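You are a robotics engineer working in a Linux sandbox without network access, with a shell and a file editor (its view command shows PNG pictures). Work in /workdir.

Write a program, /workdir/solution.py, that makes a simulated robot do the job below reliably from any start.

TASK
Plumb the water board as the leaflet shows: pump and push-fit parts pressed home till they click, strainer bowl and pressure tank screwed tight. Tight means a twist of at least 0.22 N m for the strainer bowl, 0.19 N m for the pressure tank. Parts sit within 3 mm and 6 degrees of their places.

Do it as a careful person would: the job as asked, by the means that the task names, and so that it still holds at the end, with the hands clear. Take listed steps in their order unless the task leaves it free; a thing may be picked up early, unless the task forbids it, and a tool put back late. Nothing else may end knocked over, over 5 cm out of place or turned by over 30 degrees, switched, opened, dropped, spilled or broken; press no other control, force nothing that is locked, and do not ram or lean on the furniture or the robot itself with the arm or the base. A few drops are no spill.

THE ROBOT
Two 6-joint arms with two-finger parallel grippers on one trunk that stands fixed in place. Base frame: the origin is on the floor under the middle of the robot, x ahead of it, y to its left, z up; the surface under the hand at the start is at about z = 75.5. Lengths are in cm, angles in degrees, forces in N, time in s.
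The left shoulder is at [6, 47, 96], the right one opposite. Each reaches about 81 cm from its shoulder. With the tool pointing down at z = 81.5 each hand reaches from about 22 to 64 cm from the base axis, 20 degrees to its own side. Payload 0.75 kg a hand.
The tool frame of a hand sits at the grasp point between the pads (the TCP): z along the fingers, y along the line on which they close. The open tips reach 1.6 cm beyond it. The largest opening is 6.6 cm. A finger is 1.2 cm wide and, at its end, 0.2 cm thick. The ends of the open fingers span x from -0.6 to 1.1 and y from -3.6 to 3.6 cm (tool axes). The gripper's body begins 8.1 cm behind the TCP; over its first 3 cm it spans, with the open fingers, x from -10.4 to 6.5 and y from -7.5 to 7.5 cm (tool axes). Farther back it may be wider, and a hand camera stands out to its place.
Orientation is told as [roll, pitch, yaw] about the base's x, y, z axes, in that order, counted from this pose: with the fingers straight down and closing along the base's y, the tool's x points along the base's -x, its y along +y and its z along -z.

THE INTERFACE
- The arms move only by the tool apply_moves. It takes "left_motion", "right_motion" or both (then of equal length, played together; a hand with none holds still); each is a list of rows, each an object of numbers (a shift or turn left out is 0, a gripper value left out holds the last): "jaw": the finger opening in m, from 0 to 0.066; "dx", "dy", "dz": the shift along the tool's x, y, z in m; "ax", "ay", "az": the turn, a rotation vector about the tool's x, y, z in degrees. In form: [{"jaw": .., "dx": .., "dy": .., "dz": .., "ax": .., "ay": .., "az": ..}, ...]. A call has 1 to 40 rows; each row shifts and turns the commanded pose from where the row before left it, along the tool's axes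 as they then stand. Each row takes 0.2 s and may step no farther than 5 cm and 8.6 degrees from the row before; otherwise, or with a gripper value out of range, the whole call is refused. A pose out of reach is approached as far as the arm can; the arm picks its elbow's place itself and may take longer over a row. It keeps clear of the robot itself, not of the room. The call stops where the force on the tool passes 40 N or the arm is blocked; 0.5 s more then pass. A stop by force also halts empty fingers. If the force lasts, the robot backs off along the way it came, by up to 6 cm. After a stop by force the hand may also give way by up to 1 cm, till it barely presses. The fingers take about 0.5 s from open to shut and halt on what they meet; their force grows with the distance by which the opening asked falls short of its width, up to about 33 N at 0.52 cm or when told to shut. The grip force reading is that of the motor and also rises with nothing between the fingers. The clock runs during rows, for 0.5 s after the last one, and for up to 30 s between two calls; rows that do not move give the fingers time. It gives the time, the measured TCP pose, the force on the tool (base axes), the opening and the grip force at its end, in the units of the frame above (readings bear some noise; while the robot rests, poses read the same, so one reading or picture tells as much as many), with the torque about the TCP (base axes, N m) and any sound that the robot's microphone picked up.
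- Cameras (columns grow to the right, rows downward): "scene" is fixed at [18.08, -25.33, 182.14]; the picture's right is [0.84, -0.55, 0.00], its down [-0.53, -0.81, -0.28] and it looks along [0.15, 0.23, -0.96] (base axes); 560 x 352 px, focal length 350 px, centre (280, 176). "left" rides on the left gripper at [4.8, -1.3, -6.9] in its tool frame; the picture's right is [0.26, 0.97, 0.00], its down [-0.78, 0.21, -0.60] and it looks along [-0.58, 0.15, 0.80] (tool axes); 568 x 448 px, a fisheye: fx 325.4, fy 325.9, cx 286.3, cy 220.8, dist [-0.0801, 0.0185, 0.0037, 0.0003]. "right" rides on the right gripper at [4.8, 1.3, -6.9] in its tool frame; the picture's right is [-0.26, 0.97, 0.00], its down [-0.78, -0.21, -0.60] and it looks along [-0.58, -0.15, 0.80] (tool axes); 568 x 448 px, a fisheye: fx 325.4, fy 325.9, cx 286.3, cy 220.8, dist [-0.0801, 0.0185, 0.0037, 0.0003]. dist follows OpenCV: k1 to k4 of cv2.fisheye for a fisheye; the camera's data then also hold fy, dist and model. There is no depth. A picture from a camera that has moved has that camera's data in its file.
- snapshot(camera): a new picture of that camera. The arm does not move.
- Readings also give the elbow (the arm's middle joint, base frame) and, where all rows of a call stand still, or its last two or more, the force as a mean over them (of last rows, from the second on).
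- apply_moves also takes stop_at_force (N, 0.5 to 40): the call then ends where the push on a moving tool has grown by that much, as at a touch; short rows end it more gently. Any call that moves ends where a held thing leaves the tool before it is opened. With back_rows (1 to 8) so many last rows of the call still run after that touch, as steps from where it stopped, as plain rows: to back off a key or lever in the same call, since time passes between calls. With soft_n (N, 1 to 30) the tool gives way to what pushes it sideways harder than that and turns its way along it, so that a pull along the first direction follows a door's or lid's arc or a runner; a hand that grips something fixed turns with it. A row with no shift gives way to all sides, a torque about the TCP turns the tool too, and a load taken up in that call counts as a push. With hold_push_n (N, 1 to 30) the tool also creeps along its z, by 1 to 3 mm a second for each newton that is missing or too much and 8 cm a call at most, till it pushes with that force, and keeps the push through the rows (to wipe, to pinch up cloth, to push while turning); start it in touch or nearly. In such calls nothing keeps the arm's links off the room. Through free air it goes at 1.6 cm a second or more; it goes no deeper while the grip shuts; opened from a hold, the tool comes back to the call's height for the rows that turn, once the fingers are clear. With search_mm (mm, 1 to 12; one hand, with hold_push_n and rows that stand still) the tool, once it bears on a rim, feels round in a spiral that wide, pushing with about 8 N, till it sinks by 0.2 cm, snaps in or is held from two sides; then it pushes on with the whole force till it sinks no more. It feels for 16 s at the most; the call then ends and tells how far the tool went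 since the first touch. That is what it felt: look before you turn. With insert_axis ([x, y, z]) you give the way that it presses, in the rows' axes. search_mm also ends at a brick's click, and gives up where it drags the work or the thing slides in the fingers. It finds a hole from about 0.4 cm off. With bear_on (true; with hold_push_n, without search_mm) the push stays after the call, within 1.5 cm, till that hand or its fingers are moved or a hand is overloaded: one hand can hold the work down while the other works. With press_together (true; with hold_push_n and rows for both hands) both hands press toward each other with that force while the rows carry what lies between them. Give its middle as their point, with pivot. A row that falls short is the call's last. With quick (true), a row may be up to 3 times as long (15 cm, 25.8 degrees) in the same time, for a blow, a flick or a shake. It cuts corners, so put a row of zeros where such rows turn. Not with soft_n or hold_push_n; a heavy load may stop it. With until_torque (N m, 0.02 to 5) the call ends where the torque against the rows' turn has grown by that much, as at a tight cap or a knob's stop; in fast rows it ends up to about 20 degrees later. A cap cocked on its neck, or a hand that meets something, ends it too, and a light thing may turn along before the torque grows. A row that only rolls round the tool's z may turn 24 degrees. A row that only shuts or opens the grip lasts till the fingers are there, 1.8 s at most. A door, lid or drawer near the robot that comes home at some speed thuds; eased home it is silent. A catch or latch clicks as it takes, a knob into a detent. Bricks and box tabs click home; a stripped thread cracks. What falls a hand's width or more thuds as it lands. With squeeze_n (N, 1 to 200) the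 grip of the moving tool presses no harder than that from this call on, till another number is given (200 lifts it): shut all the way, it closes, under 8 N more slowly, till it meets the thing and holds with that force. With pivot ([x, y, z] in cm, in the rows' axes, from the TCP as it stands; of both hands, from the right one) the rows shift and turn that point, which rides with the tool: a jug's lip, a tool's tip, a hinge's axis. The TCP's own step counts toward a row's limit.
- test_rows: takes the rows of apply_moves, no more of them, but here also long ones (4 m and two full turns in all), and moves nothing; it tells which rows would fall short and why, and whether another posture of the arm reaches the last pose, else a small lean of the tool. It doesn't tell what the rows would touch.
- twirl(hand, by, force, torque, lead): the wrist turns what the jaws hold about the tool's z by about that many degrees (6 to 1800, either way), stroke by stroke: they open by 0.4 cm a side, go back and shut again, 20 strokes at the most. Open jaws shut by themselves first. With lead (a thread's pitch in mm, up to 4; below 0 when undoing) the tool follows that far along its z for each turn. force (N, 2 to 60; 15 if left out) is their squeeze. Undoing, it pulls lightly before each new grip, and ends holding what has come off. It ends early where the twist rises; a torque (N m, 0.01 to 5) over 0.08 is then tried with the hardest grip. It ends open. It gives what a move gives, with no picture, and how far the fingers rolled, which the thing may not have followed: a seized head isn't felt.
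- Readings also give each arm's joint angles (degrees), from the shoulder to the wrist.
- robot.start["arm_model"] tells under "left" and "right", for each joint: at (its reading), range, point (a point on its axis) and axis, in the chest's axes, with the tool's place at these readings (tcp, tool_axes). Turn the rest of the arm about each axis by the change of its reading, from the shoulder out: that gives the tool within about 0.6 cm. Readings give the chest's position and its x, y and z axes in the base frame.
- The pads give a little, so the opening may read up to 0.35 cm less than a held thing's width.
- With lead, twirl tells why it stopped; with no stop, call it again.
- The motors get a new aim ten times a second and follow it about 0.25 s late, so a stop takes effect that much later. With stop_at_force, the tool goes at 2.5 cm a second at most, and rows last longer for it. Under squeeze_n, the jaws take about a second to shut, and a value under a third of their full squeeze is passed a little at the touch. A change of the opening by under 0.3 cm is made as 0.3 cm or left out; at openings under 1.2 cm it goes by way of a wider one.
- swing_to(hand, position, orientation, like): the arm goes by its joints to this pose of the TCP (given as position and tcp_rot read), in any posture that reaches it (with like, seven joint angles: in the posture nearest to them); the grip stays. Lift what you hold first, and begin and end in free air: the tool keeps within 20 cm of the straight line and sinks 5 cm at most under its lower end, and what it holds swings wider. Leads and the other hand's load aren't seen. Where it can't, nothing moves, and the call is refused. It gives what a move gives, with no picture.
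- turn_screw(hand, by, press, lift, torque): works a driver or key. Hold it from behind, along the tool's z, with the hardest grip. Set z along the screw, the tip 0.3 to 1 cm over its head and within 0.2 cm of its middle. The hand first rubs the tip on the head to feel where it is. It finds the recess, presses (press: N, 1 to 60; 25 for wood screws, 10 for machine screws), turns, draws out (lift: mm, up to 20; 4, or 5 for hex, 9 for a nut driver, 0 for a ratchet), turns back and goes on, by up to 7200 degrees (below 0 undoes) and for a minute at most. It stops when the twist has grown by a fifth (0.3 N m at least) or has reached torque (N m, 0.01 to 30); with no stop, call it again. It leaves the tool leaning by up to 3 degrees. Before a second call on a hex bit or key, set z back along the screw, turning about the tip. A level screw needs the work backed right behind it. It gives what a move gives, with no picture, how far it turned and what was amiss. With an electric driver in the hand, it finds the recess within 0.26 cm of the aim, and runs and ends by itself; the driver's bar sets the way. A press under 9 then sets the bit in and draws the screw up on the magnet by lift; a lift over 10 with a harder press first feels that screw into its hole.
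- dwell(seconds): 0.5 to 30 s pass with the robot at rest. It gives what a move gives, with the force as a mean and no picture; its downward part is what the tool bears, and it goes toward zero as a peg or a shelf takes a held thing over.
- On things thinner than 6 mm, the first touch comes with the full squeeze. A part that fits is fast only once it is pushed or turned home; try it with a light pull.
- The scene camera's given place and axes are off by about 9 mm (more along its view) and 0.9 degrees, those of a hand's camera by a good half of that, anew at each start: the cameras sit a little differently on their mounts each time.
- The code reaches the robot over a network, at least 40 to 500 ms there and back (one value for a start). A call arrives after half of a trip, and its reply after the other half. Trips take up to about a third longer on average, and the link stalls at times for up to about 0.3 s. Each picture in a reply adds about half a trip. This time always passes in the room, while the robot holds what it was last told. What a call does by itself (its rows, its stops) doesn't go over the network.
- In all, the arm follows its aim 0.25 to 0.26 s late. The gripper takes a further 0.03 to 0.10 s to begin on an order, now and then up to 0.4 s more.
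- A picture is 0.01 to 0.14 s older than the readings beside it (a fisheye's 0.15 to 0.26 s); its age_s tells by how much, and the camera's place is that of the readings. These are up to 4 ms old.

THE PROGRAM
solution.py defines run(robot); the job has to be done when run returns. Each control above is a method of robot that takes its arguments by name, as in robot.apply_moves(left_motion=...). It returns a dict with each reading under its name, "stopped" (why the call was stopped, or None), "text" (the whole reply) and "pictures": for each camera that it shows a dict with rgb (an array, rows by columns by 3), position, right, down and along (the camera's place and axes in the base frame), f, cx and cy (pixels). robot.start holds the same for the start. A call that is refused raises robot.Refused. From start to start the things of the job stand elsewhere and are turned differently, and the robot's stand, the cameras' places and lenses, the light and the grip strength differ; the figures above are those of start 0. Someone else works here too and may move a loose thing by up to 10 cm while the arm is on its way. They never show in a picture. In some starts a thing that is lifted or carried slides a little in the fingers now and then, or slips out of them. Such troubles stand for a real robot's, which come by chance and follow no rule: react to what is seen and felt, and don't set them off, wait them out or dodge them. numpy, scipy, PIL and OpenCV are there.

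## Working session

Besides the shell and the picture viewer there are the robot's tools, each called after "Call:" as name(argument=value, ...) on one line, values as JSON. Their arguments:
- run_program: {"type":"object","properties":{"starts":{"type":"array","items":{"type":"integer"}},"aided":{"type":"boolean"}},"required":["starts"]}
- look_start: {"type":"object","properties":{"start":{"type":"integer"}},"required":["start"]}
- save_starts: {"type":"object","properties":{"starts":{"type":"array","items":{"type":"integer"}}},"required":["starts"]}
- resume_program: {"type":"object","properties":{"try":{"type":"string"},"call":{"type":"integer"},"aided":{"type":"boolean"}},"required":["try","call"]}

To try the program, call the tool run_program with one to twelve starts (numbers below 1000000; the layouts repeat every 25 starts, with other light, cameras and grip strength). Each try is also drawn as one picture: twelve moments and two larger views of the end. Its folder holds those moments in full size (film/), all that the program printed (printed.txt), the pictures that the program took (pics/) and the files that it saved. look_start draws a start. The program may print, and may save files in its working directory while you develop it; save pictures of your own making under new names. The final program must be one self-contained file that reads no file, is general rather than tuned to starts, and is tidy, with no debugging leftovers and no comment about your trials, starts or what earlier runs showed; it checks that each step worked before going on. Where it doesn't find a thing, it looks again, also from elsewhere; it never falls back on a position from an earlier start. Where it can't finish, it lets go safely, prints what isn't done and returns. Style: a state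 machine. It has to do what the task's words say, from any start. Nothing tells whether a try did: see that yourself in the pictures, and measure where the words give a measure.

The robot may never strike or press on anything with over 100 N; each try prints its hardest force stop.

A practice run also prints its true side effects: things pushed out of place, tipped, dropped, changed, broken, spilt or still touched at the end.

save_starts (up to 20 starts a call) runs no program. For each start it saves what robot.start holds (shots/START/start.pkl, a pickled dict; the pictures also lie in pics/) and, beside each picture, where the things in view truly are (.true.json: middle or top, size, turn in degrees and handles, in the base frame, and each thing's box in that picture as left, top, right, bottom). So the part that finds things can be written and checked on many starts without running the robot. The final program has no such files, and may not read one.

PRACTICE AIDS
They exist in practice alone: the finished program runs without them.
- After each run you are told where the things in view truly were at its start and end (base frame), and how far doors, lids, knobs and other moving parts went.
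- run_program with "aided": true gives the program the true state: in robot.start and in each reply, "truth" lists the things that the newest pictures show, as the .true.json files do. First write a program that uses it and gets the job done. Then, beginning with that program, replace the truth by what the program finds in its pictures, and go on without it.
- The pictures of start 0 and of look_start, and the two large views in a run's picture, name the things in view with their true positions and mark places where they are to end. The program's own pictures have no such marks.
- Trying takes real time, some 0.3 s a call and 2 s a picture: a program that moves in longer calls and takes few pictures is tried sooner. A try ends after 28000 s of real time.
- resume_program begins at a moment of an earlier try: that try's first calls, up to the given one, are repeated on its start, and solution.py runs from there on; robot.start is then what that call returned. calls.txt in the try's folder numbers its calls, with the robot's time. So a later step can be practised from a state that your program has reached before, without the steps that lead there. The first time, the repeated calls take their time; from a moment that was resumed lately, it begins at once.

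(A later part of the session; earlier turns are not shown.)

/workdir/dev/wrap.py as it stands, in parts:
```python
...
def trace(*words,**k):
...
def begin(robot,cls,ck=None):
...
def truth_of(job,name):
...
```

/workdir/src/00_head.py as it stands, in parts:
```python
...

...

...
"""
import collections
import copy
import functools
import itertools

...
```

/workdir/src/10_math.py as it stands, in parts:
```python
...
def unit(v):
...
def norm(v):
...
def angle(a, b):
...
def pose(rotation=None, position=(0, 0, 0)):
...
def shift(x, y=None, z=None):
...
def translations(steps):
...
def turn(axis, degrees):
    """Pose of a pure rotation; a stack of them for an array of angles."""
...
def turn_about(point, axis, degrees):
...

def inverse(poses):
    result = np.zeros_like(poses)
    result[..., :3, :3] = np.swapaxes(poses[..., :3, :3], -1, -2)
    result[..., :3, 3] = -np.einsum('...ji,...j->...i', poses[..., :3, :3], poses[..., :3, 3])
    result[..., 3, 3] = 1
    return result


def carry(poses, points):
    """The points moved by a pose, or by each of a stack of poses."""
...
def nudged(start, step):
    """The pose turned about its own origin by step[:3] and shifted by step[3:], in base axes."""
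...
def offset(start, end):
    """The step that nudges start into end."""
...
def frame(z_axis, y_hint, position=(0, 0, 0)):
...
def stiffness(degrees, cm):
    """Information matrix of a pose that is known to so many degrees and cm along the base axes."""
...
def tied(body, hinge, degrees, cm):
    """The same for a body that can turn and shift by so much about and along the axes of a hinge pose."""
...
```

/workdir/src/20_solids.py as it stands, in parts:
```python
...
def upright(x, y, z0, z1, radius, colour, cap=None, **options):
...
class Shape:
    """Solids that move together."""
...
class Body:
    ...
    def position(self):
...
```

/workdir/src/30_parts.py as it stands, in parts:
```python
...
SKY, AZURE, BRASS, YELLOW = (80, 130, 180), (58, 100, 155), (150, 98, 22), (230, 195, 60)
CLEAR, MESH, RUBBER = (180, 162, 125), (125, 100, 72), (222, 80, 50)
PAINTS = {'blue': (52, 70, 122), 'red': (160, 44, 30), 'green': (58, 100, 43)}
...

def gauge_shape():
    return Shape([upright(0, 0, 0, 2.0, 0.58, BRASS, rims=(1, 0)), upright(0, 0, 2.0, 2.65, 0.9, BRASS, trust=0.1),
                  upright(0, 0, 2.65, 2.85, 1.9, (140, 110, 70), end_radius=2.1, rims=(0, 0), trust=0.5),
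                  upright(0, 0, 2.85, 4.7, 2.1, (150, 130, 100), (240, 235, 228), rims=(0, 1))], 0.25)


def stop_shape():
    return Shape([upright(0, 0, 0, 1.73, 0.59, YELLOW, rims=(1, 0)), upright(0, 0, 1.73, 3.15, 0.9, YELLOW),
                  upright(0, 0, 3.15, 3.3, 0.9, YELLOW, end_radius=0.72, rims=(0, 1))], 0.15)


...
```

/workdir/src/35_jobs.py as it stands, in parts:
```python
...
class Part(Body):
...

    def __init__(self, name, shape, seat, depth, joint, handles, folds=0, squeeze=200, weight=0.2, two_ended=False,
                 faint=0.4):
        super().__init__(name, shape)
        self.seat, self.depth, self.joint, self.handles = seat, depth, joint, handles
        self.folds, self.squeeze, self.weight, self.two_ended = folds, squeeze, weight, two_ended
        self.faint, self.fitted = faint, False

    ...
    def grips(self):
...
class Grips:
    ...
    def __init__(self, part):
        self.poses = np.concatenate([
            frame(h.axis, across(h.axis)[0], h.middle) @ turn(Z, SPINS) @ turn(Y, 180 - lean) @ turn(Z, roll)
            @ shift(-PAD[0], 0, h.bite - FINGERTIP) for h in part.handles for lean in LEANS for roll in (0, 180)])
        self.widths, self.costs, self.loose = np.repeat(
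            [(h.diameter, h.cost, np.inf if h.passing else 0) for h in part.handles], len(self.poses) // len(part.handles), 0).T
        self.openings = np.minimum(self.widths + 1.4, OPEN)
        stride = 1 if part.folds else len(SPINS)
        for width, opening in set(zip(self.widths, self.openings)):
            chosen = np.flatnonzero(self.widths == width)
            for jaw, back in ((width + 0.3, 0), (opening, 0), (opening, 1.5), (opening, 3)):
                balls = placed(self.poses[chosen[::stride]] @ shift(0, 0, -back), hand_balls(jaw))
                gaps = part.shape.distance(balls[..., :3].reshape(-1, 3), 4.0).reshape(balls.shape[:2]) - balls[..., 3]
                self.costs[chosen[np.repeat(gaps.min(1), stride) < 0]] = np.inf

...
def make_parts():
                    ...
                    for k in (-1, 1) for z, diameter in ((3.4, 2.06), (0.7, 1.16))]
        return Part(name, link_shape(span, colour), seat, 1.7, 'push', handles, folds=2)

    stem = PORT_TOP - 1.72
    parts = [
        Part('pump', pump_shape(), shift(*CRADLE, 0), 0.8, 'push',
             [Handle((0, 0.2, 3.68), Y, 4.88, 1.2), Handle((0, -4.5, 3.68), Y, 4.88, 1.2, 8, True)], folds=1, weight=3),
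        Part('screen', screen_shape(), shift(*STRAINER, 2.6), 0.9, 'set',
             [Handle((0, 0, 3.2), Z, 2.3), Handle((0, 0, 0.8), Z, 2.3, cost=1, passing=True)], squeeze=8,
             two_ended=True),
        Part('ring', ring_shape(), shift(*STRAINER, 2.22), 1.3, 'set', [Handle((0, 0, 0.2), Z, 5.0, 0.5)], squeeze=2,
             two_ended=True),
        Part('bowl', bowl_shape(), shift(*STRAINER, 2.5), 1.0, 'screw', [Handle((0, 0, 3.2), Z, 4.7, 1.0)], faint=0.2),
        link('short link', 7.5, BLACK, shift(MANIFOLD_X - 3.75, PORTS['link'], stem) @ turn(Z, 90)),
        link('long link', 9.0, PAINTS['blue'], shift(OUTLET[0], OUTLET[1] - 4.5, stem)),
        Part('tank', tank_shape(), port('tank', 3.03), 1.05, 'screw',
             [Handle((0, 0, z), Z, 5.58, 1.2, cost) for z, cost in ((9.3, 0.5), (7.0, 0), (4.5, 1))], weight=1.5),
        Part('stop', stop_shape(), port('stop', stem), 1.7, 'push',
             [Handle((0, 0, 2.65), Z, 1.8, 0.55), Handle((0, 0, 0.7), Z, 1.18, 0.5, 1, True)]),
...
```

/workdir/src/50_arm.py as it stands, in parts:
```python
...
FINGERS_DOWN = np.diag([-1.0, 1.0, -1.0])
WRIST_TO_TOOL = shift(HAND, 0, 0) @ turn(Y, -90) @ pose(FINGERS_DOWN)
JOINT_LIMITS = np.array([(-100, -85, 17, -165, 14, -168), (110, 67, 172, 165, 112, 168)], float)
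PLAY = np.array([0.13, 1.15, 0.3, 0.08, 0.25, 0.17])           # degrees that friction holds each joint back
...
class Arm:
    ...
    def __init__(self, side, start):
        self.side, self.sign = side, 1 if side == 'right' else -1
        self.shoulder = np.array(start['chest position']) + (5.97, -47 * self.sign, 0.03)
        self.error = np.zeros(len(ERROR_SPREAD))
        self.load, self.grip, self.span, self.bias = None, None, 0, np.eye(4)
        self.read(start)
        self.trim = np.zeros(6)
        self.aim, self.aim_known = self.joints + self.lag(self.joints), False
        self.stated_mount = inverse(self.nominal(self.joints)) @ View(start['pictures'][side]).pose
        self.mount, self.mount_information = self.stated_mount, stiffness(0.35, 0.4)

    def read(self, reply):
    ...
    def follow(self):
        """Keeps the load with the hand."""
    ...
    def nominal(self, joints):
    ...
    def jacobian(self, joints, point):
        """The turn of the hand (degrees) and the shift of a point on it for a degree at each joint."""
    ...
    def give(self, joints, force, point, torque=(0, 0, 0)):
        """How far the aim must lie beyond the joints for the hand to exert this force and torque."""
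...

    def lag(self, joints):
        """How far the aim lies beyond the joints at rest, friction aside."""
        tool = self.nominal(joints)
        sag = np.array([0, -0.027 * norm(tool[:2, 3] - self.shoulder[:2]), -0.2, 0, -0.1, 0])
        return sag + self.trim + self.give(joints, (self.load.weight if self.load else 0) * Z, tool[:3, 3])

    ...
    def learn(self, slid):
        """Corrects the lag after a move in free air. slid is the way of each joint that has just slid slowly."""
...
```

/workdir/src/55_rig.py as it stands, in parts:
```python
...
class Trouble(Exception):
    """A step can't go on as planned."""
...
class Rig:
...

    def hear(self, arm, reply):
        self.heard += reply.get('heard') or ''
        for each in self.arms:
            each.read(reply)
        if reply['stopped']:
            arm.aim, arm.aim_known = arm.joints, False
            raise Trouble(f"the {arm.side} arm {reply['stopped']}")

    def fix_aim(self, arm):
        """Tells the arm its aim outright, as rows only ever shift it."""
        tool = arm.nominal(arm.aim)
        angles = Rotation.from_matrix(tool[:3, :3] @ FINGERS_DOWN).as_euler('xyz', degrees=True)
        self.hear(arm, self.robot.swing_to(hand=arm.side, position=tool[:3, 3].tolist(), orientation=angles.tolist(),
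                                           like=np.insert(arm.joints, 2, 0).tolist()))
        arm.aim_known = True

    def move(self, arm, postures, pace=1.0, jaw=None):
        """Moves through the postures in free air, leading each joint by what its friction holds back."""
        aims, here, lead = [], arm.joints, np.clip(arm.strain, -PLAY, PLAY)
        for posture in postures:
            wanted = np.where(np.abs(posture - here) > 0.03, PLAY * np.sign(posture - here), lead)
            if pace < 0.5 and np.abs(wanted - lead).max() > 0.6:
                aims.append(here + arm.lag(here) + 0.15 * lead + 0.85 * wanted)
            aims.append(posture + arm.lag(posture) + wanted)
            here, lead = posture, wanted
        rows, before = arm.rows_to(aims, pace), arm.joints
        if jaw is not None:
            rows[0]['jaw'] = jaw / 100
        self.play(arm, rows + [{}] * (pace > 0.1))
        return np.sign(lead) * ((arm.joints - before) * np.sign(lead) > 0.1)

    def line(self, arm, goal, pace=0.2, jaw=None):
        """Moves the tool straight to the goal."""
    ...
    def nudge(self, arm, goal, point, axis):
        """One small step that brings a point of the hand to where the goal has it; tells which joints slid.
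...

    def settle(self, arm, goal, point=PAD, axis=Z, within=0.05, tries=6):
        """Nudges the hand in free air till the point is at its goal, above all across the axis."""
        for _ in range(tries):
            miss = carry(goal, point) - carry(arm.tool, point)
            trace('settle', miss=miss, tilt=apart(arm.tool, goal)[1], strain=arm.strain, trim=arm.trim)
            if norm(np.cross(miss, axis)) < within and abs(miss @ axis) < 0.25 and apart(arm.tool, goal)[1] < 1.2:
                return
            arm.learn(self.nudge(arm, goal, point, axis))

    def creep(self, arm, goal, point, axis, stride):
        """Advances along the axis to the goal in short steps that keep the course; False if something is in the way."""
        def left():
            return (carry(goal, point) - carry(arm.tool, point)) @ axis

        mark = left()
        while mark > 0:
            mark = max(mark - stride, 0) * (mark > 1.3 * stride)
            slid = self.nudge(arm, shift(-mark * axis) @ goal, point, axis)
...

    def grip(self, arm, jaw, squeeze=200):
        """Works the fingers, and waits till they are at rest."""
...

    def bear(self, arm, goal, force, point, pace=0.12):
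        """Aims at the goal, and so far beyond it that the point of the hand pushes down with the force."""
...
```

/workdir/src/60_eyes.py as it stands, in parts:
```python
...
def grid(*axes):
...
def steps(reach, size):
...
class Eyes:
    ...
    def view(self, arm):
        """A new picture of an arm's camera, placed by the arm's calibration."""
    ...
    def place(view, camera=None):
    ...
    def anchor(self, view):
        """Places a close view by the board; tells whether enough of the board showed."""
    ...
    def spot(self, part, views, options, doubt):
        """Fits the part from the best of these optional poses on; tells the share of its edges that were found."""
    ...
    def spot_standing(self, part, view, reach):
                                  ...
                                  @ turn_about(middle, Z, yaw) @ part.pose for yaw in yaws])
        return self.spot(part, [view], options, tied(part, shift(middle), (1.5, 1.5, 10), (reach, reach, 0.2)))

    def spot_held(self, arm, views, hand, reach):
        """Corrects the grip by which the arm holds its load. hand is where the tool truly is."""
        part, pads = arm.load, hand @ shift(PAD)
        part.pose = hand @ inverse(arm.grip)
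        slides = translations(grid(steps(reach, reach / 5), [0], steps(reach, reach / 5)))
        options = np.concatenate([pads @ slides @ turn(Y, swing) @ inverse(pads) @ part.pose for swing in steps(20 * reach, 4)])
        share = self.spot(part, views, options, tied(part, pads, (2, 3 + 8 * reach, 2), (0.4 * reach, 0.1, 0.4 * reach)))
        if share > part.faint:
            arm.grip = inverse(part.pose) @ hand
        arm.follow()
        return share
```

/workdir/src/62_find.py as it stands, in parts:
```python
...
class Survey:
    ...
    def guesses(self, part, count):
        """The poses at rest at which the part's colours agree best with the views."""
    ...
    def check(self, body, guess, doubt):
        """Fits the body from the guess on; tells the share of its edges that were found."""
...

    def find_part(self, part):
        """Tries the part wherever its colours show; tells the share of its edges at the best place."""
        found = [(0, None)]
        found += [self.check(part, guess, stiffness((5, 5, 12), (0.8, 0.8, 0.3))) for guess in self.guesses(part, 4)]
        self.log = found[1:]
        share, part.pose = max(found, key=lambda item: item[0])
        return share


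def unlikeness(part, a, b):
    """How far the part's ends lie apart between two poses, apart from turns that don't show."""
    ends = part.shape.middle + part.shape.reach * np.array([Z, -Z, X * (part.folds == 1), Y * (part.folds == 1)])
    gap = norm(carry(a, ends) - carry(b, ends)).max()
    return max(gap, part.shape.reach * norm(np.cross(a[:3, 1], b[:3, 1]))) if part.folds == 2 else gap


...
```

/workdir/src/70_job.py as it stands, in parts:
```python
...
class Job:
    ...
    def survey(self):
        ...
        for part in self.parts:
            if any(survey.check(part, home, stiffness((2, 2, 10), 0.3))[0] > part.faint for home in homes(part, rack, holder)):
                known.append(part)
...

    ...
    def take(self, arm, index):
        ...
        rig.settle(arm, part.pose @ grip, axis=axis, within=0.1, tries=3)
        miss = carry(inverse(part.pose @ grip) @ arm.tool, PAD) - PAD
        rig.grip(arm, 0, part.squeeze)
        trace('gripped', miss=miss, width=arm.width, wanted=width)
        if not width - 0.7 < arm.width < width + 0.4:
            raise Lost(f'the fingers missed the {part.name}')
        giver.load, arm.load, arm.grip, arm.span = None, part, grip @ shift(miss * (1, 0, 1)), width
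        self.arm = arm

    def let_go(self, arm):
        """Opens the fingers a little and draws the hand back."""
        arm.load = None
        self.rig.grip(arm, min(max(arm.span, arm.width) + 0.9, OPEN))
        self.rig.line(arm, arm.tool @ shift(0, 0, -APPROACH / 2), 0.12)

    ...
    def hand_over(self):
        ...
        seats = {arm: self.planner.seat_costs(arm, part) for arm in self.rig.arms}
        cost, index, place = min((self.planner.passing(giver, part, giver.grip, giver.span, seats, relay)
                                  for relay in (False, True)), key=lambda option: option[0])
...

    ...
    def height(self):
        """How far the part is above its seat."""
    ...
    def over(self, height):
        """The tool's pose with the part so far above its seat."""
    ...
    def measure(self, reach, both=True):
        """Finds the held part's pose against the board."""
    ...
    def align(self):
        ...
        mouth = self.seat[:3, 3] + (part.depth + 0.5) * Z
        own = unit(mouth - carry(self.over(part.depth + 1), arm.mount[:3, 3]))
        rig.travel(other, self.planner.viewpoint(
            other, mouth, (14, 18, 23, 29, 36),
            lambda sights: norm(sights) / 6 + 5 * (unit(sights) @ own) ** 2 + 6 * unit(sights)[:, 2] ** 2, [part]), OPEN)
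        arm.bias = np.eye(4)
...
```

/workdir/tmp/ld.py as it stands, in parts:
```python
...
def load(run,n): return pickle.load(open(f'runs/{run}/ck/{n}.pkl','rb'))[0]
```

View /workdir/tmp/a.png

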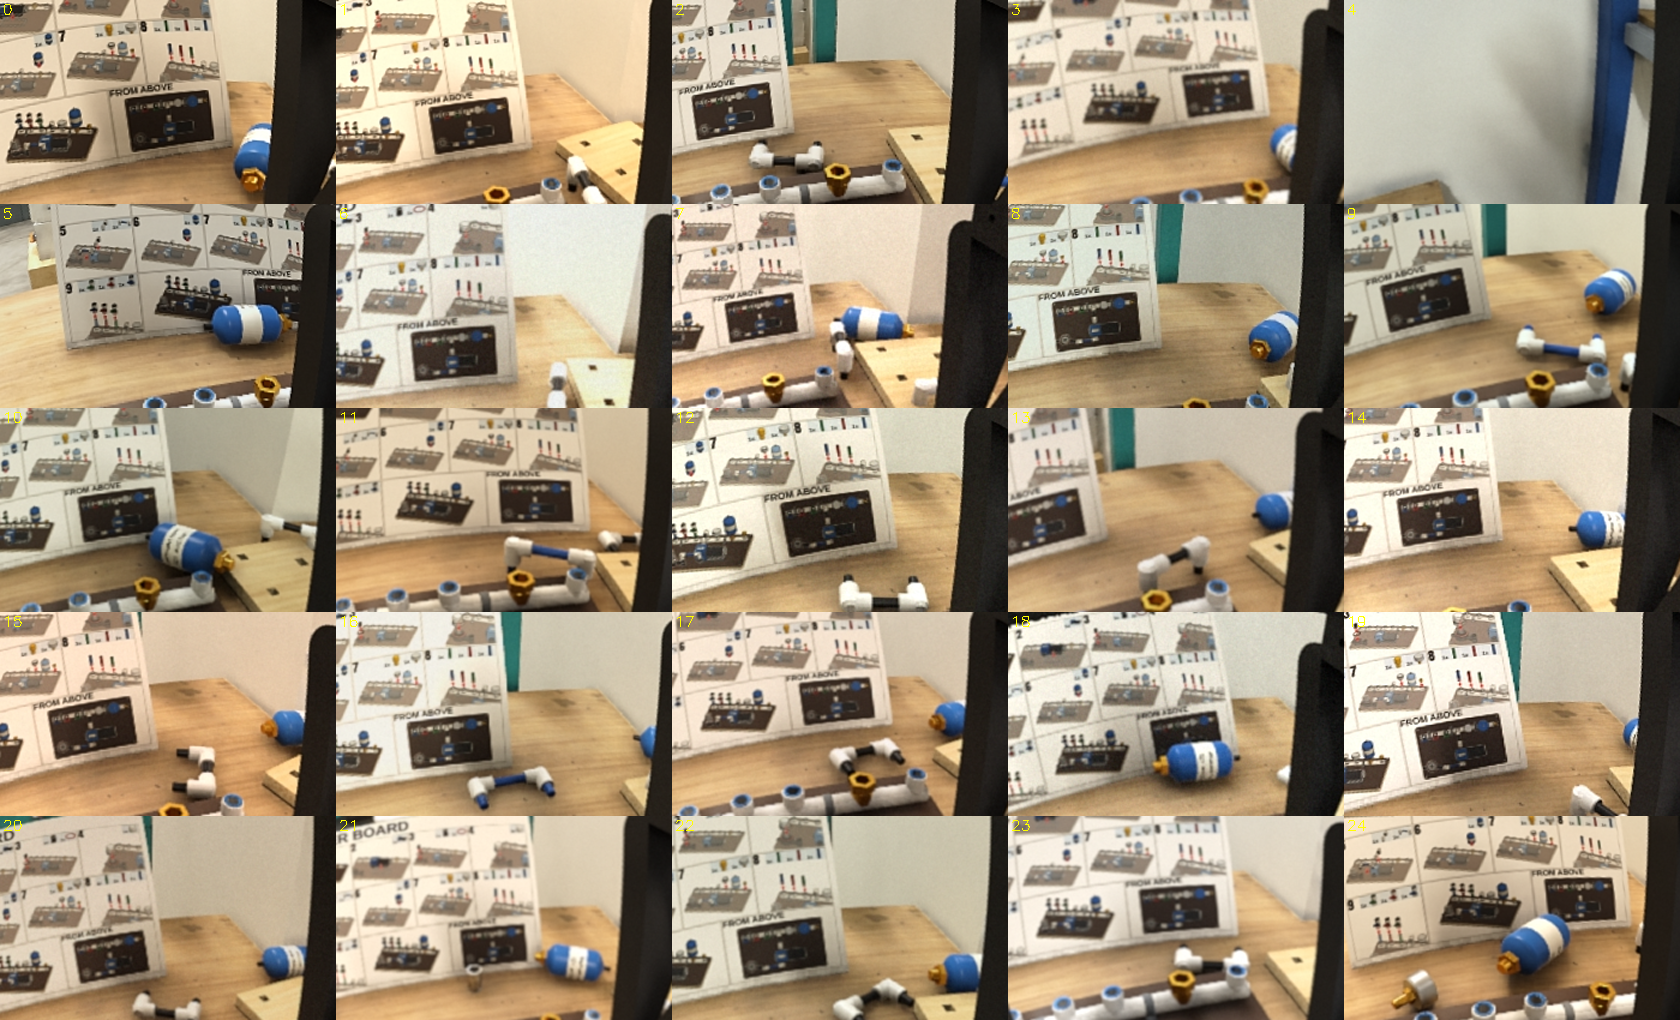

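```bash
cd /workdir && cat > dev/ed.py <<'E'
def sub(path,old,new,count=1):
    p='/workdir/src/'+path if not path.startswith('/') else path
    s=open(p).read()
    assert old in s,(path,old)
    assert count!=1 or s.count(old)==1,(path,s.count(old),old)
    open(p,'w').write(s.replace(old,new))
def between(path,first,last,new):
    """replace from the start of first up to (not including) last"""
    p='/workdir/src/'+path if not path.startswith('/') else path
    s=open(p).read(); i=s.index(first); j=s.index(last,i+1) if last else len(s)
    open(p,'w').write(s[:i]+new+s[j:])
E
python3 - <<'E'
import sys; sys.path.insert(0,'dev'); from ed import *
between('30_parts.py','def gauge_shape','def stop_shape','''def gauge_shape():
    return Shape([upright(0, 0, 0, 1.9, 0.58, BRASS, rims=(1, 0), trust=2), upright(0, 0, 1.9, 2.65, 0.88, BRASS, trust=0.1),
                  upright(0, 0, 2.65, 4.7, 2.1, STEEL, (120, 114, 104), trust=0.5),
                  upright(0, 0, 4.6, 4.71, 1.96, (235, 228, 215), rims=(0, 1))], 0.25)


''')
sub('30_parts.py',"CLEAR, MESH, RUBBER = (180, 162, 125), (125, 100, 72), (222, 80, 50)","CLEAR, MESH, RUBBER, STEEL = (180, 162, 125), (125, 100, 72), (222, 80, 50), (170, 158, 138)")
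sub('50_arm.py',"(110, 67, 172, 165, 112, 168)","(110, 67, 152, 165, 112, 168)")
sub('50_arm.py',"    def lag(self, joints):",'''    def softness(self, point, axis):
        """How far a point of the hand gives along the axis for each newton."""
        return axis @ self.jacobian(self.joints, point)[3:] @ self.give(self.joints, axis, point)

    def lag(self, joints):''')
between('55_rig.py','    def hear(','    def move(','''    def hear(self, arm, reply):
        self.heard += reply.get('heard') or ''
        for each in self.arms:
            each.read(reply)
        if reply['stopped'] or any('out of reach' in key for key in reply):
            arm.aim, arm.aim_known = arm.joints, False
            raise Trouble(f"the {arm.side} arm {reply['stopped'] or 'fell short'}")

    def fix_aim(self, arm):
        """Tells the arm its aim outright, as rows only ever shift it."""
        tool = arm.nominal(arm.aim)
        angles = Rotation.from_matrix(tool[:3, :3] @ FINGERS_DOWN).as_euler('xyz', degrees=True)
        with contextlib.suppress(self.robot.Refused):
            self.hear(arm, self.robot.swing_to(hand=arm.side, position=tool[:3, 3].tolist(), orientation=angles.tolist(),
                                               like=np.insert(arm.joints, 2, 0).tolist()))
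            arm.aim_known = True

''')
sub('00_head.py',"import copy\n","import contextlib\nimport copy\n")
sub('55_rig.py',"* np.sign(lead) > 0.1)","* np.sign(lead) > 0.15)")
sub('55_rig.py',"within=0.05, tries=6","within=0.06, tries=5")
between('55_rig.py','    def creep(','    def grip(','''    def creep(self, arm, goal, point, axis, stride, force=6):
        """Advances along the axis to the goal in short steps that keep the course; False if something is in the way."""
        def left():
            return (carry(goal, point) - carry(arm.tool, point)) @ axis

        mark, lag = left(), max(force * arm.softness(carry(arm.tool, point), axis), 0.25)
        while left() > 0.15:
            mark = max(mark - stride if mark > 1.3 * stride else min(mark - 0.15, 0), left() - max(stride, 1.2 * lag))
            slid = self.nudge(arm, shift(-mark * axis) @ goal, point, axis)
            trace('creep', mark=mark, miss=carry(shift(-mark * axis) @ goal, point) - carry(arm.tool, point), F=arm.force, lag=lag)
            if left() > mark + lag:
                return False
            if left() < mark + 0.15:
                arm.learn(slid)
        return True

''')
sub('60_eyes.py',"tied(part, shift(middle), (1.5, 1.5, 10), (reach, reach, 0.2)))","tied(part, shift(middle), (0.3, 0.3, 10), (reach, reach, 0.35)))")
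between('60_eyes.py','    def spot_held',None,'''    def spot_held(self, arm, views, hand, reach):
        """Corrects the grip by which the arm holds its load. hand is where the tool truly is."""
        part, pads = arm.load, hand @ shift(PAD)
        part.pose = hand @ inverse(arm.grip)
        slides = translations(grid(steps(reach, reach / 5), [0], steps(reach, reach / 5)))
        options = np.concatenate([pads @ slides @ turn(Y, swing) @ inverse(pads) @ part.pose for swing in steps(20 * reach, 4)])
        axis = part.pose[:3, :3] @ part.handles[0].axis
        share = self.spot(part, views, options, tied(part, frame(axis, hand[:3, 1], pads[:3, 3]), (0.4, 6 * reach, 10 * reach),
                                                     (0.4 * reach, 0.1, 0.4 * reach)))
        if share > part.faint:
            arm.grip = inverse(part.pose) @ hand
        arm.follow()
        return share
''')
E
grep -n "spot_held" src/*.py
```

```text
src/60_eyes.py:194:    def spot_held(self, arm, views, hand, reach):
src/70_job.py:118:        self.eyes.spot_held(arm, [view], arm.tool, 0.6)
src/70_job.py:130:        self.eyes.spot_held(giver, [self.eyes.view(giver)], giver.tool, 0.6)
src/70_job.py:153:        share = self.eyes.spot_held(arm, [view for view, good in zip(views, anchored) if good or view is views[0]], hand, reach)
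```

```bash
cd /workdir && python3 - <<'E'
import sys; sys.path.insert(0,'dev'); from ed import *
sub('10_math.py',"def inverse(poses):",'''def swing(point, start, end):
    """The least turn about the point that takes one direction into another."""
    return turn_about(point, np.cross(start, end), angle(start, end))


def inverse(poses):''')
between('62_find.py','    def find_part(','def unlikeness','''    def find_part(self, part):
        """Tries the part wherever its colours show; tells the share of its edges at the best place."""
        found = [(*self.check(part, guess, stiffness((5, 5, 12), (0.8, 0.8, 0.3))), guess) for guess in self.guesses(part, 4)]
        share, leaning, guess = max(found, key=lambda item: item[0], default=(0, None, None))
        if leaning is not None:
            upright = swing(carry(leaning, part.shape.middle), leaning[:3, :3] @ guess[2, :3], Z) @ leaning
            part.leans = self.check(part, upright, stiffness((0.2, 0.2, 12), (0.8, 0.8, 0.3)))[0] < share - 0.06
        if part.leans or leaning is None:
            part.pose = leaning
        return share


''')
sub('30_parts.py',"self.faint, self.fitted = faint, False","self.faint, self.fitted, self.leans = faint, False, False")
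sub('60_eyes.py',"        return self.spot(part, [view], options, tied(part, shift(middle), (0.3, 0.3, 10), (reach, reach, 0.35)))",
"        tilt = 3 if part.leans else 0.3\n        return self.spot(part, [view], options, tied(part, shift(middle), (tilt, tilt, 10), (reach, reach, 0.35)))")
sub('60_eyes.py',"""        options = np.concatenate([pads @ slides @ turn(Y, swing) @ inverse(pads) @ part.pose for swing in steps(20 * reach, 4)])
        axis = part.pose[:3, :3] @ part.handles[0].axis
        share = self.spot(part, views, options, tied(part, frame(axis, hand[:3, 1], pads[:3, 3]), (0.4, 6 * reach, 10 * reach),
                                                     (0.4 * reach, 0.1, 0.4 * reach)))
""","""        options = np.concatenate([pads @ slides @ turn(Y, swung) @ inverse(pads) @ part.pose for swung in steps(20 * reach, 4)])
        hinge = frame(part.pose[:3, :3] @ arm.handle.axis, hand[:3, 1], pads[:3, 3])
        share = self.spot(part, views, options, tied(part, hinge, (0.4, 6 * reach, 10 * reach), (0.4 * reach, 0.1, 0.4 * reach)))
""")
sub('50_arm.py',"self.load, self.grip, self.span, self.bias = None, None, 0, np.eye(4)","self.load, self.grip, self.handle, self.bias = None, None, None, np.eye(4)")
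sub('30_parts.py',"        self.openings = np.minimum","        self.handles = [h for h in part.handles for _ in range(len(self.poses) // len(part.handles))]\n        self.openings = np.minimum")
sub('70_job.py',"stiffness((2, 2, 10), 0.3)","stiffness((0.3, 0.3, 10), 0.3)")
sub('70_job.py',"""        miss = carry(inverse(part.pose @ grip) @ arm.tool, PAD) - PAD
        rig.grip(arm, 0, part.squeeze)
""","""        handle, miss = part.grips.handles[index], offset(grip @ shift(PAD), inverse(part.pose) @ arm.tool @ shift(PAD))
        rig.grip(arm, *part.pinch)
""")
sub('70_job.py',"""        giver.load, arm.load, arm.grip, arm.span = None, part, grip @ shift(miss * (1, 0, 1)), width
""","""        closing, square = grip[:3, 1], np.cross(grip[:3, 1], handle.axis)
        miss -= np.r_[square * (miss[:3] @ square), closing * (miss[3:] @ closing)]
        giver.load, arm.load, arm.handle, arm.grip = None, part, handle, nudged(grip @ shift(PAD), miss) @ shift(-PAD)
""")
sub('70_job.py',"max(arm.span, arm.width) + 0.9","max(arm.handle.diameter, arm.width) + 0.9")
sub('70_job.py',"giver.grip, giver.span, seats","giver.grip, giver.handle.diameter, seats")
sub('30_parts.py',"folds=0, squeeze=200, weight","folds=0, pinch=(0, 200), weight")
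sub('30_parts.py',"self.folds, self.squeeze, self.weight, self.two_ended = folds, squeeze, weight, two_ended","self.folds, self.pinch, self.weight, self.two_ended = folds, pinch, weight, two_ended")
sub('30_parts.py',"squeeze=8,","pinch=(0, 8),")
sub('30_parts.py',"5.0, 0.5)], squeeze=2,","5.0, 0.45)], pinch=(4.85, 200),")
sub('70_job.py',"""        own = unit(mouth - carry(self.over(part.depth + 1), arm.mount[:3, 3]))
""","""        closing = self.over(0)[:3, 1]
""")
sub('70_job.py',"norm(sights) / 6 + 5 * (unit(sights) @ own) ** 2 + 6 * unit(sights)[:, 2] ** 2","norm(sights) / 6 - 4 * (unit(sights) @ closing) ** 2 + 4 * unit(sights)[:, 2] ** 2")
E
cat > dev/exp.py <<'E'
from wrap import *
import wrap as W
class J(Job):
    def show(self,tag):
        arm,part,rig=self.arm,self.part,self.rig
        trace(tag,h=self.height(),xy=part.position[:2]-self.seat[:2,3],tilt=offset(self.seat,part.pose)[:3],F=arm.force,w=arm.width,s=rig.heard); rig.heard=''
    def enter(self):
        arm,part,rig=self.arm,self.part,self.rig; tip=carry(inverse(arm.grip),(0,0,0))
        self.show('start')
        offs=[(0,0)]
        if part.name=='green riser': offs=[(0,0),(.15,0),(-.15,0),(0,.15),(0,-.15),(.3,0),(-.3,0),(0,.3),(0,-.3),(.45,0),(-.45,0),(0,.45),(0,-.45),(0,0)]
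        for i,o in enumerate(offs):
            O=shift(*o,0)
            if i: rig.line(arm,self.over(part.depth+.5),.08)
            rig.settle(arm,O@self.over(part.depth+.35),tip); self.show(f'over {o}')
            ok=rig.creep(arm,O@self.over(max(part.depth-.8,.1)),tip,-Z,.3); self.show(f'crept {ok}')
        if not ok:
            self.measure(.3); self.show('measured')
            rig.line(arm,self.over(part.depth+.5),.08); rig.settle(arm,self.over(part.depth+.35),tip)
            ok=rig.creep(arm,self.over(max(part.depth-.8,.1)),tip,-Z,.3); self.show(f'crept {ok}')
        try:
          if ok:
            ok=rig.creep(arm,self.over(0.1),tip,-Z,.4); self.show(f'crept {ok}')
            if part.joint=='push':
              for F in (8,12,16,20,24,27,30,33,36):
                rig.bear(arm,self.over(max(self.height()-.1,0)),F,tip); h=rig.heard; self.show(f'F{F}')
                if h: break
              rig.bear(arm,arm.tool,0,tip); self.show('relaxed')
        except Trouble as e: trace(str(e)[:80],rig.heard)
        self.let_go(arm)
        v=self.eyes.view(arm); self.eyes.anchor(v); self.eyes.spot(part,[v],part.pose[None],stiffness(3,.3)); self.show('final'); trace(truth_of(self,part.name.split()[0]))
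        part.fitted=True
        return self.choose
def run(robot):
    job,state=begin(robot,J); state=getattr(job,state)
    for p in job.parts: p.fitted=p.name in('bowl','tank','stop','blue riser','blue valve')
    while state:
        W.enter(job,state)
        try: state=state()
        except Trouble as e:
            trace('TROUBLE',str(e)); job.part.fitted=True
            if job.arm and job.arm.load: break
            state=job.choose
E
```

```text
Traceback (most recent call last):
  File "<stdin>", line 21, in <module>
  File "/workdir/dev/ed.py", line 4, in sub
    assert old in s,(path,old)
           ^^^^^^^^
AssertionError: ('30_parts.py', 'self.faint, self.fitted = faint, False')
```

Call:
run_program(starts=[0], aided=true)

```text
start 0: the program ran to its end; ended at 338 s after 252 calls; force stops 0; side effects: water gauge is still touched; picture: runs/024_start0/film.png
truly, at the start (base frame, cm): sealing ring middle [38.0, 33.0, 77.2], turned -90.0 degrees; strainer screen middle [46.2, 22.2, 76.0], turned -139.0 degrees; water pump middle [32.1, -33.2, 77.2], turned -70.0 degrees; strainer bowl middle [31.0, 36.5, 78.6], turned -90.0 degrees; long link pipe middle [49.1, -37.1, 77.0], turned -83.0 degrees; short link pipe middle [57.7, -31.5, 77.0], turned -83.0 degrees; pressure tank middle [64.8, -24.3, 76.8], turned -35.0 degrees; pressure gauge middle [39.3, 47.3, 76.4], turned -74.0 degrees; blanking stop middle [53.1, 48.1, 74.9], turned 56.0 degrees; riser pipe middle [46.0, 27.3, 77.5], turned -90.0 degrees; riser pipe middle [46.0, 37.7, 77.5], turned -90.0 degrees; riser pipe middle [46.0, 32.5, 77.5], turned -90.0 degrees; blue-handled stop valve middle [53.3, 32.5, 79.0], turned -90.0 degrees; red-handled stop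 valve middle [53.3, 27.3, 79.0], turned -90.0 degrees; green-handled stop valve middle [53.3, 37.7, 79.0], turned -90.0 degrees; parts board middle [42.5, 32.5, 75.9], turned -90.0 degrees
truly, at the end (base frame, cm): sealing ring middle [38.0, 33.0, 77.2], turned -90.0 degrees; strainer screen middle [36.0, 16.0, 80.2], turned -99.0 degrees; water pump middle [38.5, -3.3, 78.8], turned -90.0 degrees; strainer bowl middle [31.0, 36.5, 78.6], turned -90.0 degrees; long link pipe middle [34.0, 5.5, 80.6], turned -90.0 degrees; short link pipe middle [46.8, 1.0, 80.5], turned -90.0 degrees; pressure tank middle [64.8, -24.3, 76.8], turned -35.0 degrees; pressure gauge middle [51.2, -3.9, 85.8], turned 34.0 degrees; blanking stop middle [53.1, 48.1, 74.9], turned 56.0 degrees; riser pipe middle [46.0, 37.7, 77.5], turned -90.0 degrees; blue-handled stop valve middle [53.4, 32.5, 79.0], turned -90.0 degrees; red-handled stop valve middle [53.4, 27.3, 79.0], turned -90.0 degrees; green-handled stop valve middle [53.4, 37.7, 79.0], turned -90.0 degrees; leaflet middle [77.4, -1.0, 87.3], turned -83.0 degrees; parts board middle [55.0, -36.4, 75.1], turned -83.0 degrees; parts board middle [42.5, 32.5, 75.9], turned -90.0 degrees
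```

```bash
cd /workdir && grep -n "self.faint" src/30_parts.py; grep -v "settle\| creep \|anchor" runs/024_start0/log.txt | cut -c1-190
```

```text
   0 == survey None t=0.00 cpu=0.35
  42 == choose None t=46.10 cpu=23.81
  42 == pick pump t=46.10 cpu=23.81
  44 spot share=0.66 n=166 step=[-0.22 0.07 0.22 0.02 0.08 0.02] pic=1
  46 spot share=0.58 n=136 step=[-0.10 -0.02 -0.11 0.03 -0.05 0.08] pic=2
  51 gripped miss=[-0.02 -0.02 -0.05] width=4.89 wanted=4.88
  52 == inspect pump t=84.70 cpu=24.50
  53 spot share=0.62 n=81 step=[-0.36 -0.30 -0.07 0.09 -0.25 0.07] pic=3
  53 == align pump t=84.70 cpu=24.59
  57 spot share=0.62 n=119 step=[-0.01 0.14 0.11 0.00 0.10 -0.07] pic=6
  63 spot share=0.53 n=157 step=[-0.04 -0.75 -0.22 0.06 -0.00 0.00] pic=9
  69 == enter pump t=102.00 cpu=25.70
  69 start h=1.26 xy=[0.01 0.04] tilt=[-0.15 -0.06 -0.23] F=[2.70 2.10 -2.10] w=4.89 s=
  69 over (0, 0) h=1.26 xy=[0.01 0.04] tilt=[-0.15 -0.06 -0.23] F=[2.70 2.10 -2.10] w=4.89 s=
  77 crept False h=0.64 xy=[0.12 0.36] tilt=[0.70 -0.35 -0.69] F=[1.50 2.90 11.70] w=4.89 s=
  79 spot share=0.56 n=174 step=[0.62 0.44 0.15 -0.04 0.02 0.03] pic=12
  79 measured h=0.69 xy=[0.14 0.50] tilt=[1.18 0.38 -0.34] F=[1.50 2.90 11.70] w=4.89 s=
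  90 crept False h=0.39 xy=[0.06 -0.12] tilt=[0.10 0.09 -0.06] F=[2.30 1.60 17.40] w=4.86 s=
  93 spot share=0.70 n=133 step=[0.31 0.01 0.44 -0.04 0.10 -0.22] pic=14
  93 final h=0.17 xy=[0.02 -0.02] tilt=[0.41 0.11 0.38] F=[-0.40 -1.80 -7.90] w=5.76 s=
  93 [([38.5, -3.3, 78.8], 0, -90.0)] 
  93 == choose pump t=126.70 cpu=26.58
  93 == pick screen t=126.70 cpu=26.59
  95 spot share=0.96 n=75 step=[-0.00 -0.05 0.00 0.10 -0.12 0.07] pic=15
  97 spot share=0.96 n=76 step=[0.00 -0.08 0.03 -0.01 0.01 0.03] pic=16
 105 gripped miss=[0.08 -0.00 0.03] width=2.28 wanted=2.30
 106 == inspect screen t=146.90 cpu=27.31
 107 spot share=0.62 n=12 step=[-0.69 -0.06 0.67 0.19 0.01 0.39] pic=17
 107 == align screen t=146.90 cpu=27.39
 112 spot share=0.63 n=24 step=[-0.18 -0.60 0.98 0.18 -0.03 -0.13] pic=20
 120 spot share=0.72 n=27 step=[-0.00 -0.28 0.04 0.03 0.00 -0.00] pic=23
 123 == enter screen t=168.50 cpu=28.24
 123 start h=1.35 xy=[-0.01 0.02] tilt=[-0.08 0.26 -0.03] F=[1.60 -1.40 2.20] w=2.28 s=
 123 over (0, 0) h=1.35 xy=[-0.01 0.02] tilt=[-0.08 0.26 -0.03] F=[1.60 -1.40 2.20] w=2.28 s=
 127 crept True h=0.22 xy=[-0.08 -0.01] tilt=[0.23 0.05 0.07] F=[-9.00 9.60 5.00] w=2.28 s=
 127 crept True h=0.22 xy=[-0.08 -0.01] tilt=[0.23 0.05 0.07] F=[-9.00 9.60 5.00] w=2.28 s=
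 130 spot share=0.99 n=72 step=[-0.78 0.49 -0.01 0.00 -0.05 -0.04] pic=25
 130 final h=0.17 xy=[-0.07 -0.06] tilt=[-0.55 0.54 0.06] F=[-0.60 -1.20 -8.30] w=3.18 s=
 130 [([36.0, 16.0, 80.2], 0, -99.0)] 
 130 == choose screen t=176.20 cpu=28.49
 130 == pick ring t=176.20 cpu=28.49
 132 spot share=1.00 n=77 step=[-0.02 -0.00 1.59 0.04 0.10 0.12] pic=26
 134 spot share=0.99 n=76 step=[-0.05 0.04 -0.29 0.01 0.03 0.05] pic=27
 141 TROUBLE the fingers met something at the ring 
 141 == choose ring t=187.60 cpu=28.94
 141 == pick short link t=187.60 cpu=28.95
 143 spot share=0.79 n=80 step=[-0.01 0.13 -0.29 -0.14 0.01 0.06] pic=28
 145 spot share=0.77 n=87 step=[-0.05 0.05 0.10 0.00 0.03 0.07] pic=29
 151 gripped miss=[-0.04 0.03 0.00] width=1.05 wanted=1.16
 152 == inspect short link t=206.20 cpu=30.25
 153 spot share=0.71 n=42 step=[-3.14 -0.69 0.13 -0.01 -0.25 0.03] pic=30
 153 == align short link t=206.20 cpu=30.33
 157 spot share=0.62 n=92 step=[-0.38 0.15 -0.20 0.02 -0.03 -0.04] pic=33
 162 spot share=0.66 n=96 step=[0.07 0.30 -0.13 -0.03 -0.01 -0.01] pic=36
 164 == enter short link t=221.70 cpu=31.53
 164 start h=1.98 xy=[-0.01 0.04] tilt=[-0.10 0.00 0.14] F=[18.30 20.30 -2.20] w=1.05 s=
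 164 over (0, 0) h=1.98 xy=[-0.01 0.04] tilt=[-0.10 0.00 0.14] F=[18.30 20.30 -2.20] w=1.05 s=
 169 crept True h=0.90 xy=[-0.06 0.03] tilt=[0.50 -0.49 0.00] F=[15.80 19.10 -2.10] w=1.05 s=
 174 crept True h=0.24 xy=[0.04 0.18] tilt=[0.32 -0.21 -0.03] F=[7.30 10.40 13.50] w=1.05 s=
 175 F8 h=0.24 xy=[-0.06 0.05] tilt=[0.00 0.03 0.07] F=[-8.60 -7.70 10.10] w=1.05 s=
 176 F12 h=0.22 xy=[-0.05 0.05] tilt=[0.00 0.03 0.06] F=[6.70 8.60 19.00] w=1.05 s=
 177 F16 h=0.20 xy=[-0.05 0.04] tilt=[0.09 0.15 0.14] F=[6.70 10.40 22.70] w=1.05 s=
 178 F20 h=0.11 xy=[-0.03 0.08] tilt=[0.09 0.03 0.11] F=[5.20 7.30 24.00] w=1.05 s=snap
 179 relaxed h=0.15 xy=[-0.04 0.11] tilt=[0.12 -0.07 0.08] F=[8.00 9.30 0.00] w=1.05 s=
 182 spot share=0.96 n=96 step=[-1.01 0.11 0.36 0.03 -0.11 0.00] pic=38
 182 final h=0.15 xy=[-0.01 -0.01] tilt=[-0.89 0.05 0.44] F=[12.90 13.40 -3.30] w=2.04 s=
 182 [([46.8, 1.0, 80.5], 0, -90.0)] 
 182 == choose short link t=243.30 cpu=31.83
 182 == pick long link t=243.30 cpu=31.83
 184 spot share=0.94 n=101 step=[0.00 0.03 0.25 -0.09 -0.01 0.10] pic=39
 186 spot share=0.91 n=104 step=[0.14 0.07 0.01 0.03 0.04 -0.06] pic=40
 193 gripped miss=[0.03 -0.05 -0.12] width=1.05 wanted=1.16
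 194 == inspect long link t=261.80 cpu=33.13
 195 spot share=0.56 n=31 step=[0.86 0.64 -0.29 -0.00 -0.14 0.11] pic=41
 195 == align long link t=261.80 cpu=33.22
 199 spot share=0.69 n=99 step=[-0.46 2.27 -0.08 -0.16 -0.03 -0.05] pic=44
 203 spot share=0.74 n=101 step=[0.37 -0.10 0.03 0.00 0.02 0.03] pic=47
 209 == enter long link t=280.10 cpu=34.20
 209 start h=2.01 xy=[-0.13 -0.23] tilt=[-0.52 0.33 -0.12] F=[-8.80 -17.40 -1.60] w=1.05 s=
 214 over (0, 0) h=1.89 xy=[-0.02 -0.03] tilt=[-0.03 0.13 0.01] F=[4.40 7.50 2.60] w=1.05 s=
 222 crept False h=1.65 xy=[0.11 0.09] tilt=[0.55 -0.31 -0.02] F=[3.30 2.90 18.80] w=1.05 s=
 224 spot share=0.77 n=102 step=[-0.11 -0.01 0.04 -0.01 -0.02 0.02] pic=50
 224 measured h=1.77 xy=[0.09 0.24] tilt=[0.38 -0.28 -0.05] F=[3.30 2.90 18.80] w=1.05 s=
 233 crept False h=1.91 xy=[0.19 0.27] tilt=[0.96 -0.42 -0.25] F=[-9.80 -19.00 9.00] w=1.05 s=
 236 spot share=0.68 n=75 step=[3.92 0.38 0.41 -0.21 0.10 -1.22] pic=52
 236 final h=0.69 xy=[-0.03 0.37] tilt=[4.88 -0.03 0.15] F=[10.30 19.70 -2.70] w=2.04 s=
 236 [([34.0, 5.5, 80.6], 0, -90.0)] 
 236 == choose long link t=307.40 cpu=34.96
 236 == pick gauge t=307.40 cpu=34.96
 238 spot share=0.66 n=56 step=[0.07 0.09 0.08 -0.51 0.06 -0.30] pic=53
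 240 spot share=0.80 n=65 step=[-0.03 -0.23 -0.39 0.16 0.04 0.18] pic=54
 245 gripped miss=[0.07 0.00 0.01] width=4.02 wanted=4.20
 246 == inspect gauge t=324.50 cpu=35.46
 247 spot share=0.70 n=49 step=[-0.74 -2.29 -2.35 0.22 0.44 0.38] pic=55
 247 == align gauge t=324.50 cpu=35.54
 252 spot share=0.67 n=90 step=[-9.14 -4.59 4.92 0.41 -0.58 0.08] pic=58
 252 TROUBLE a straight move is out of reach 
```

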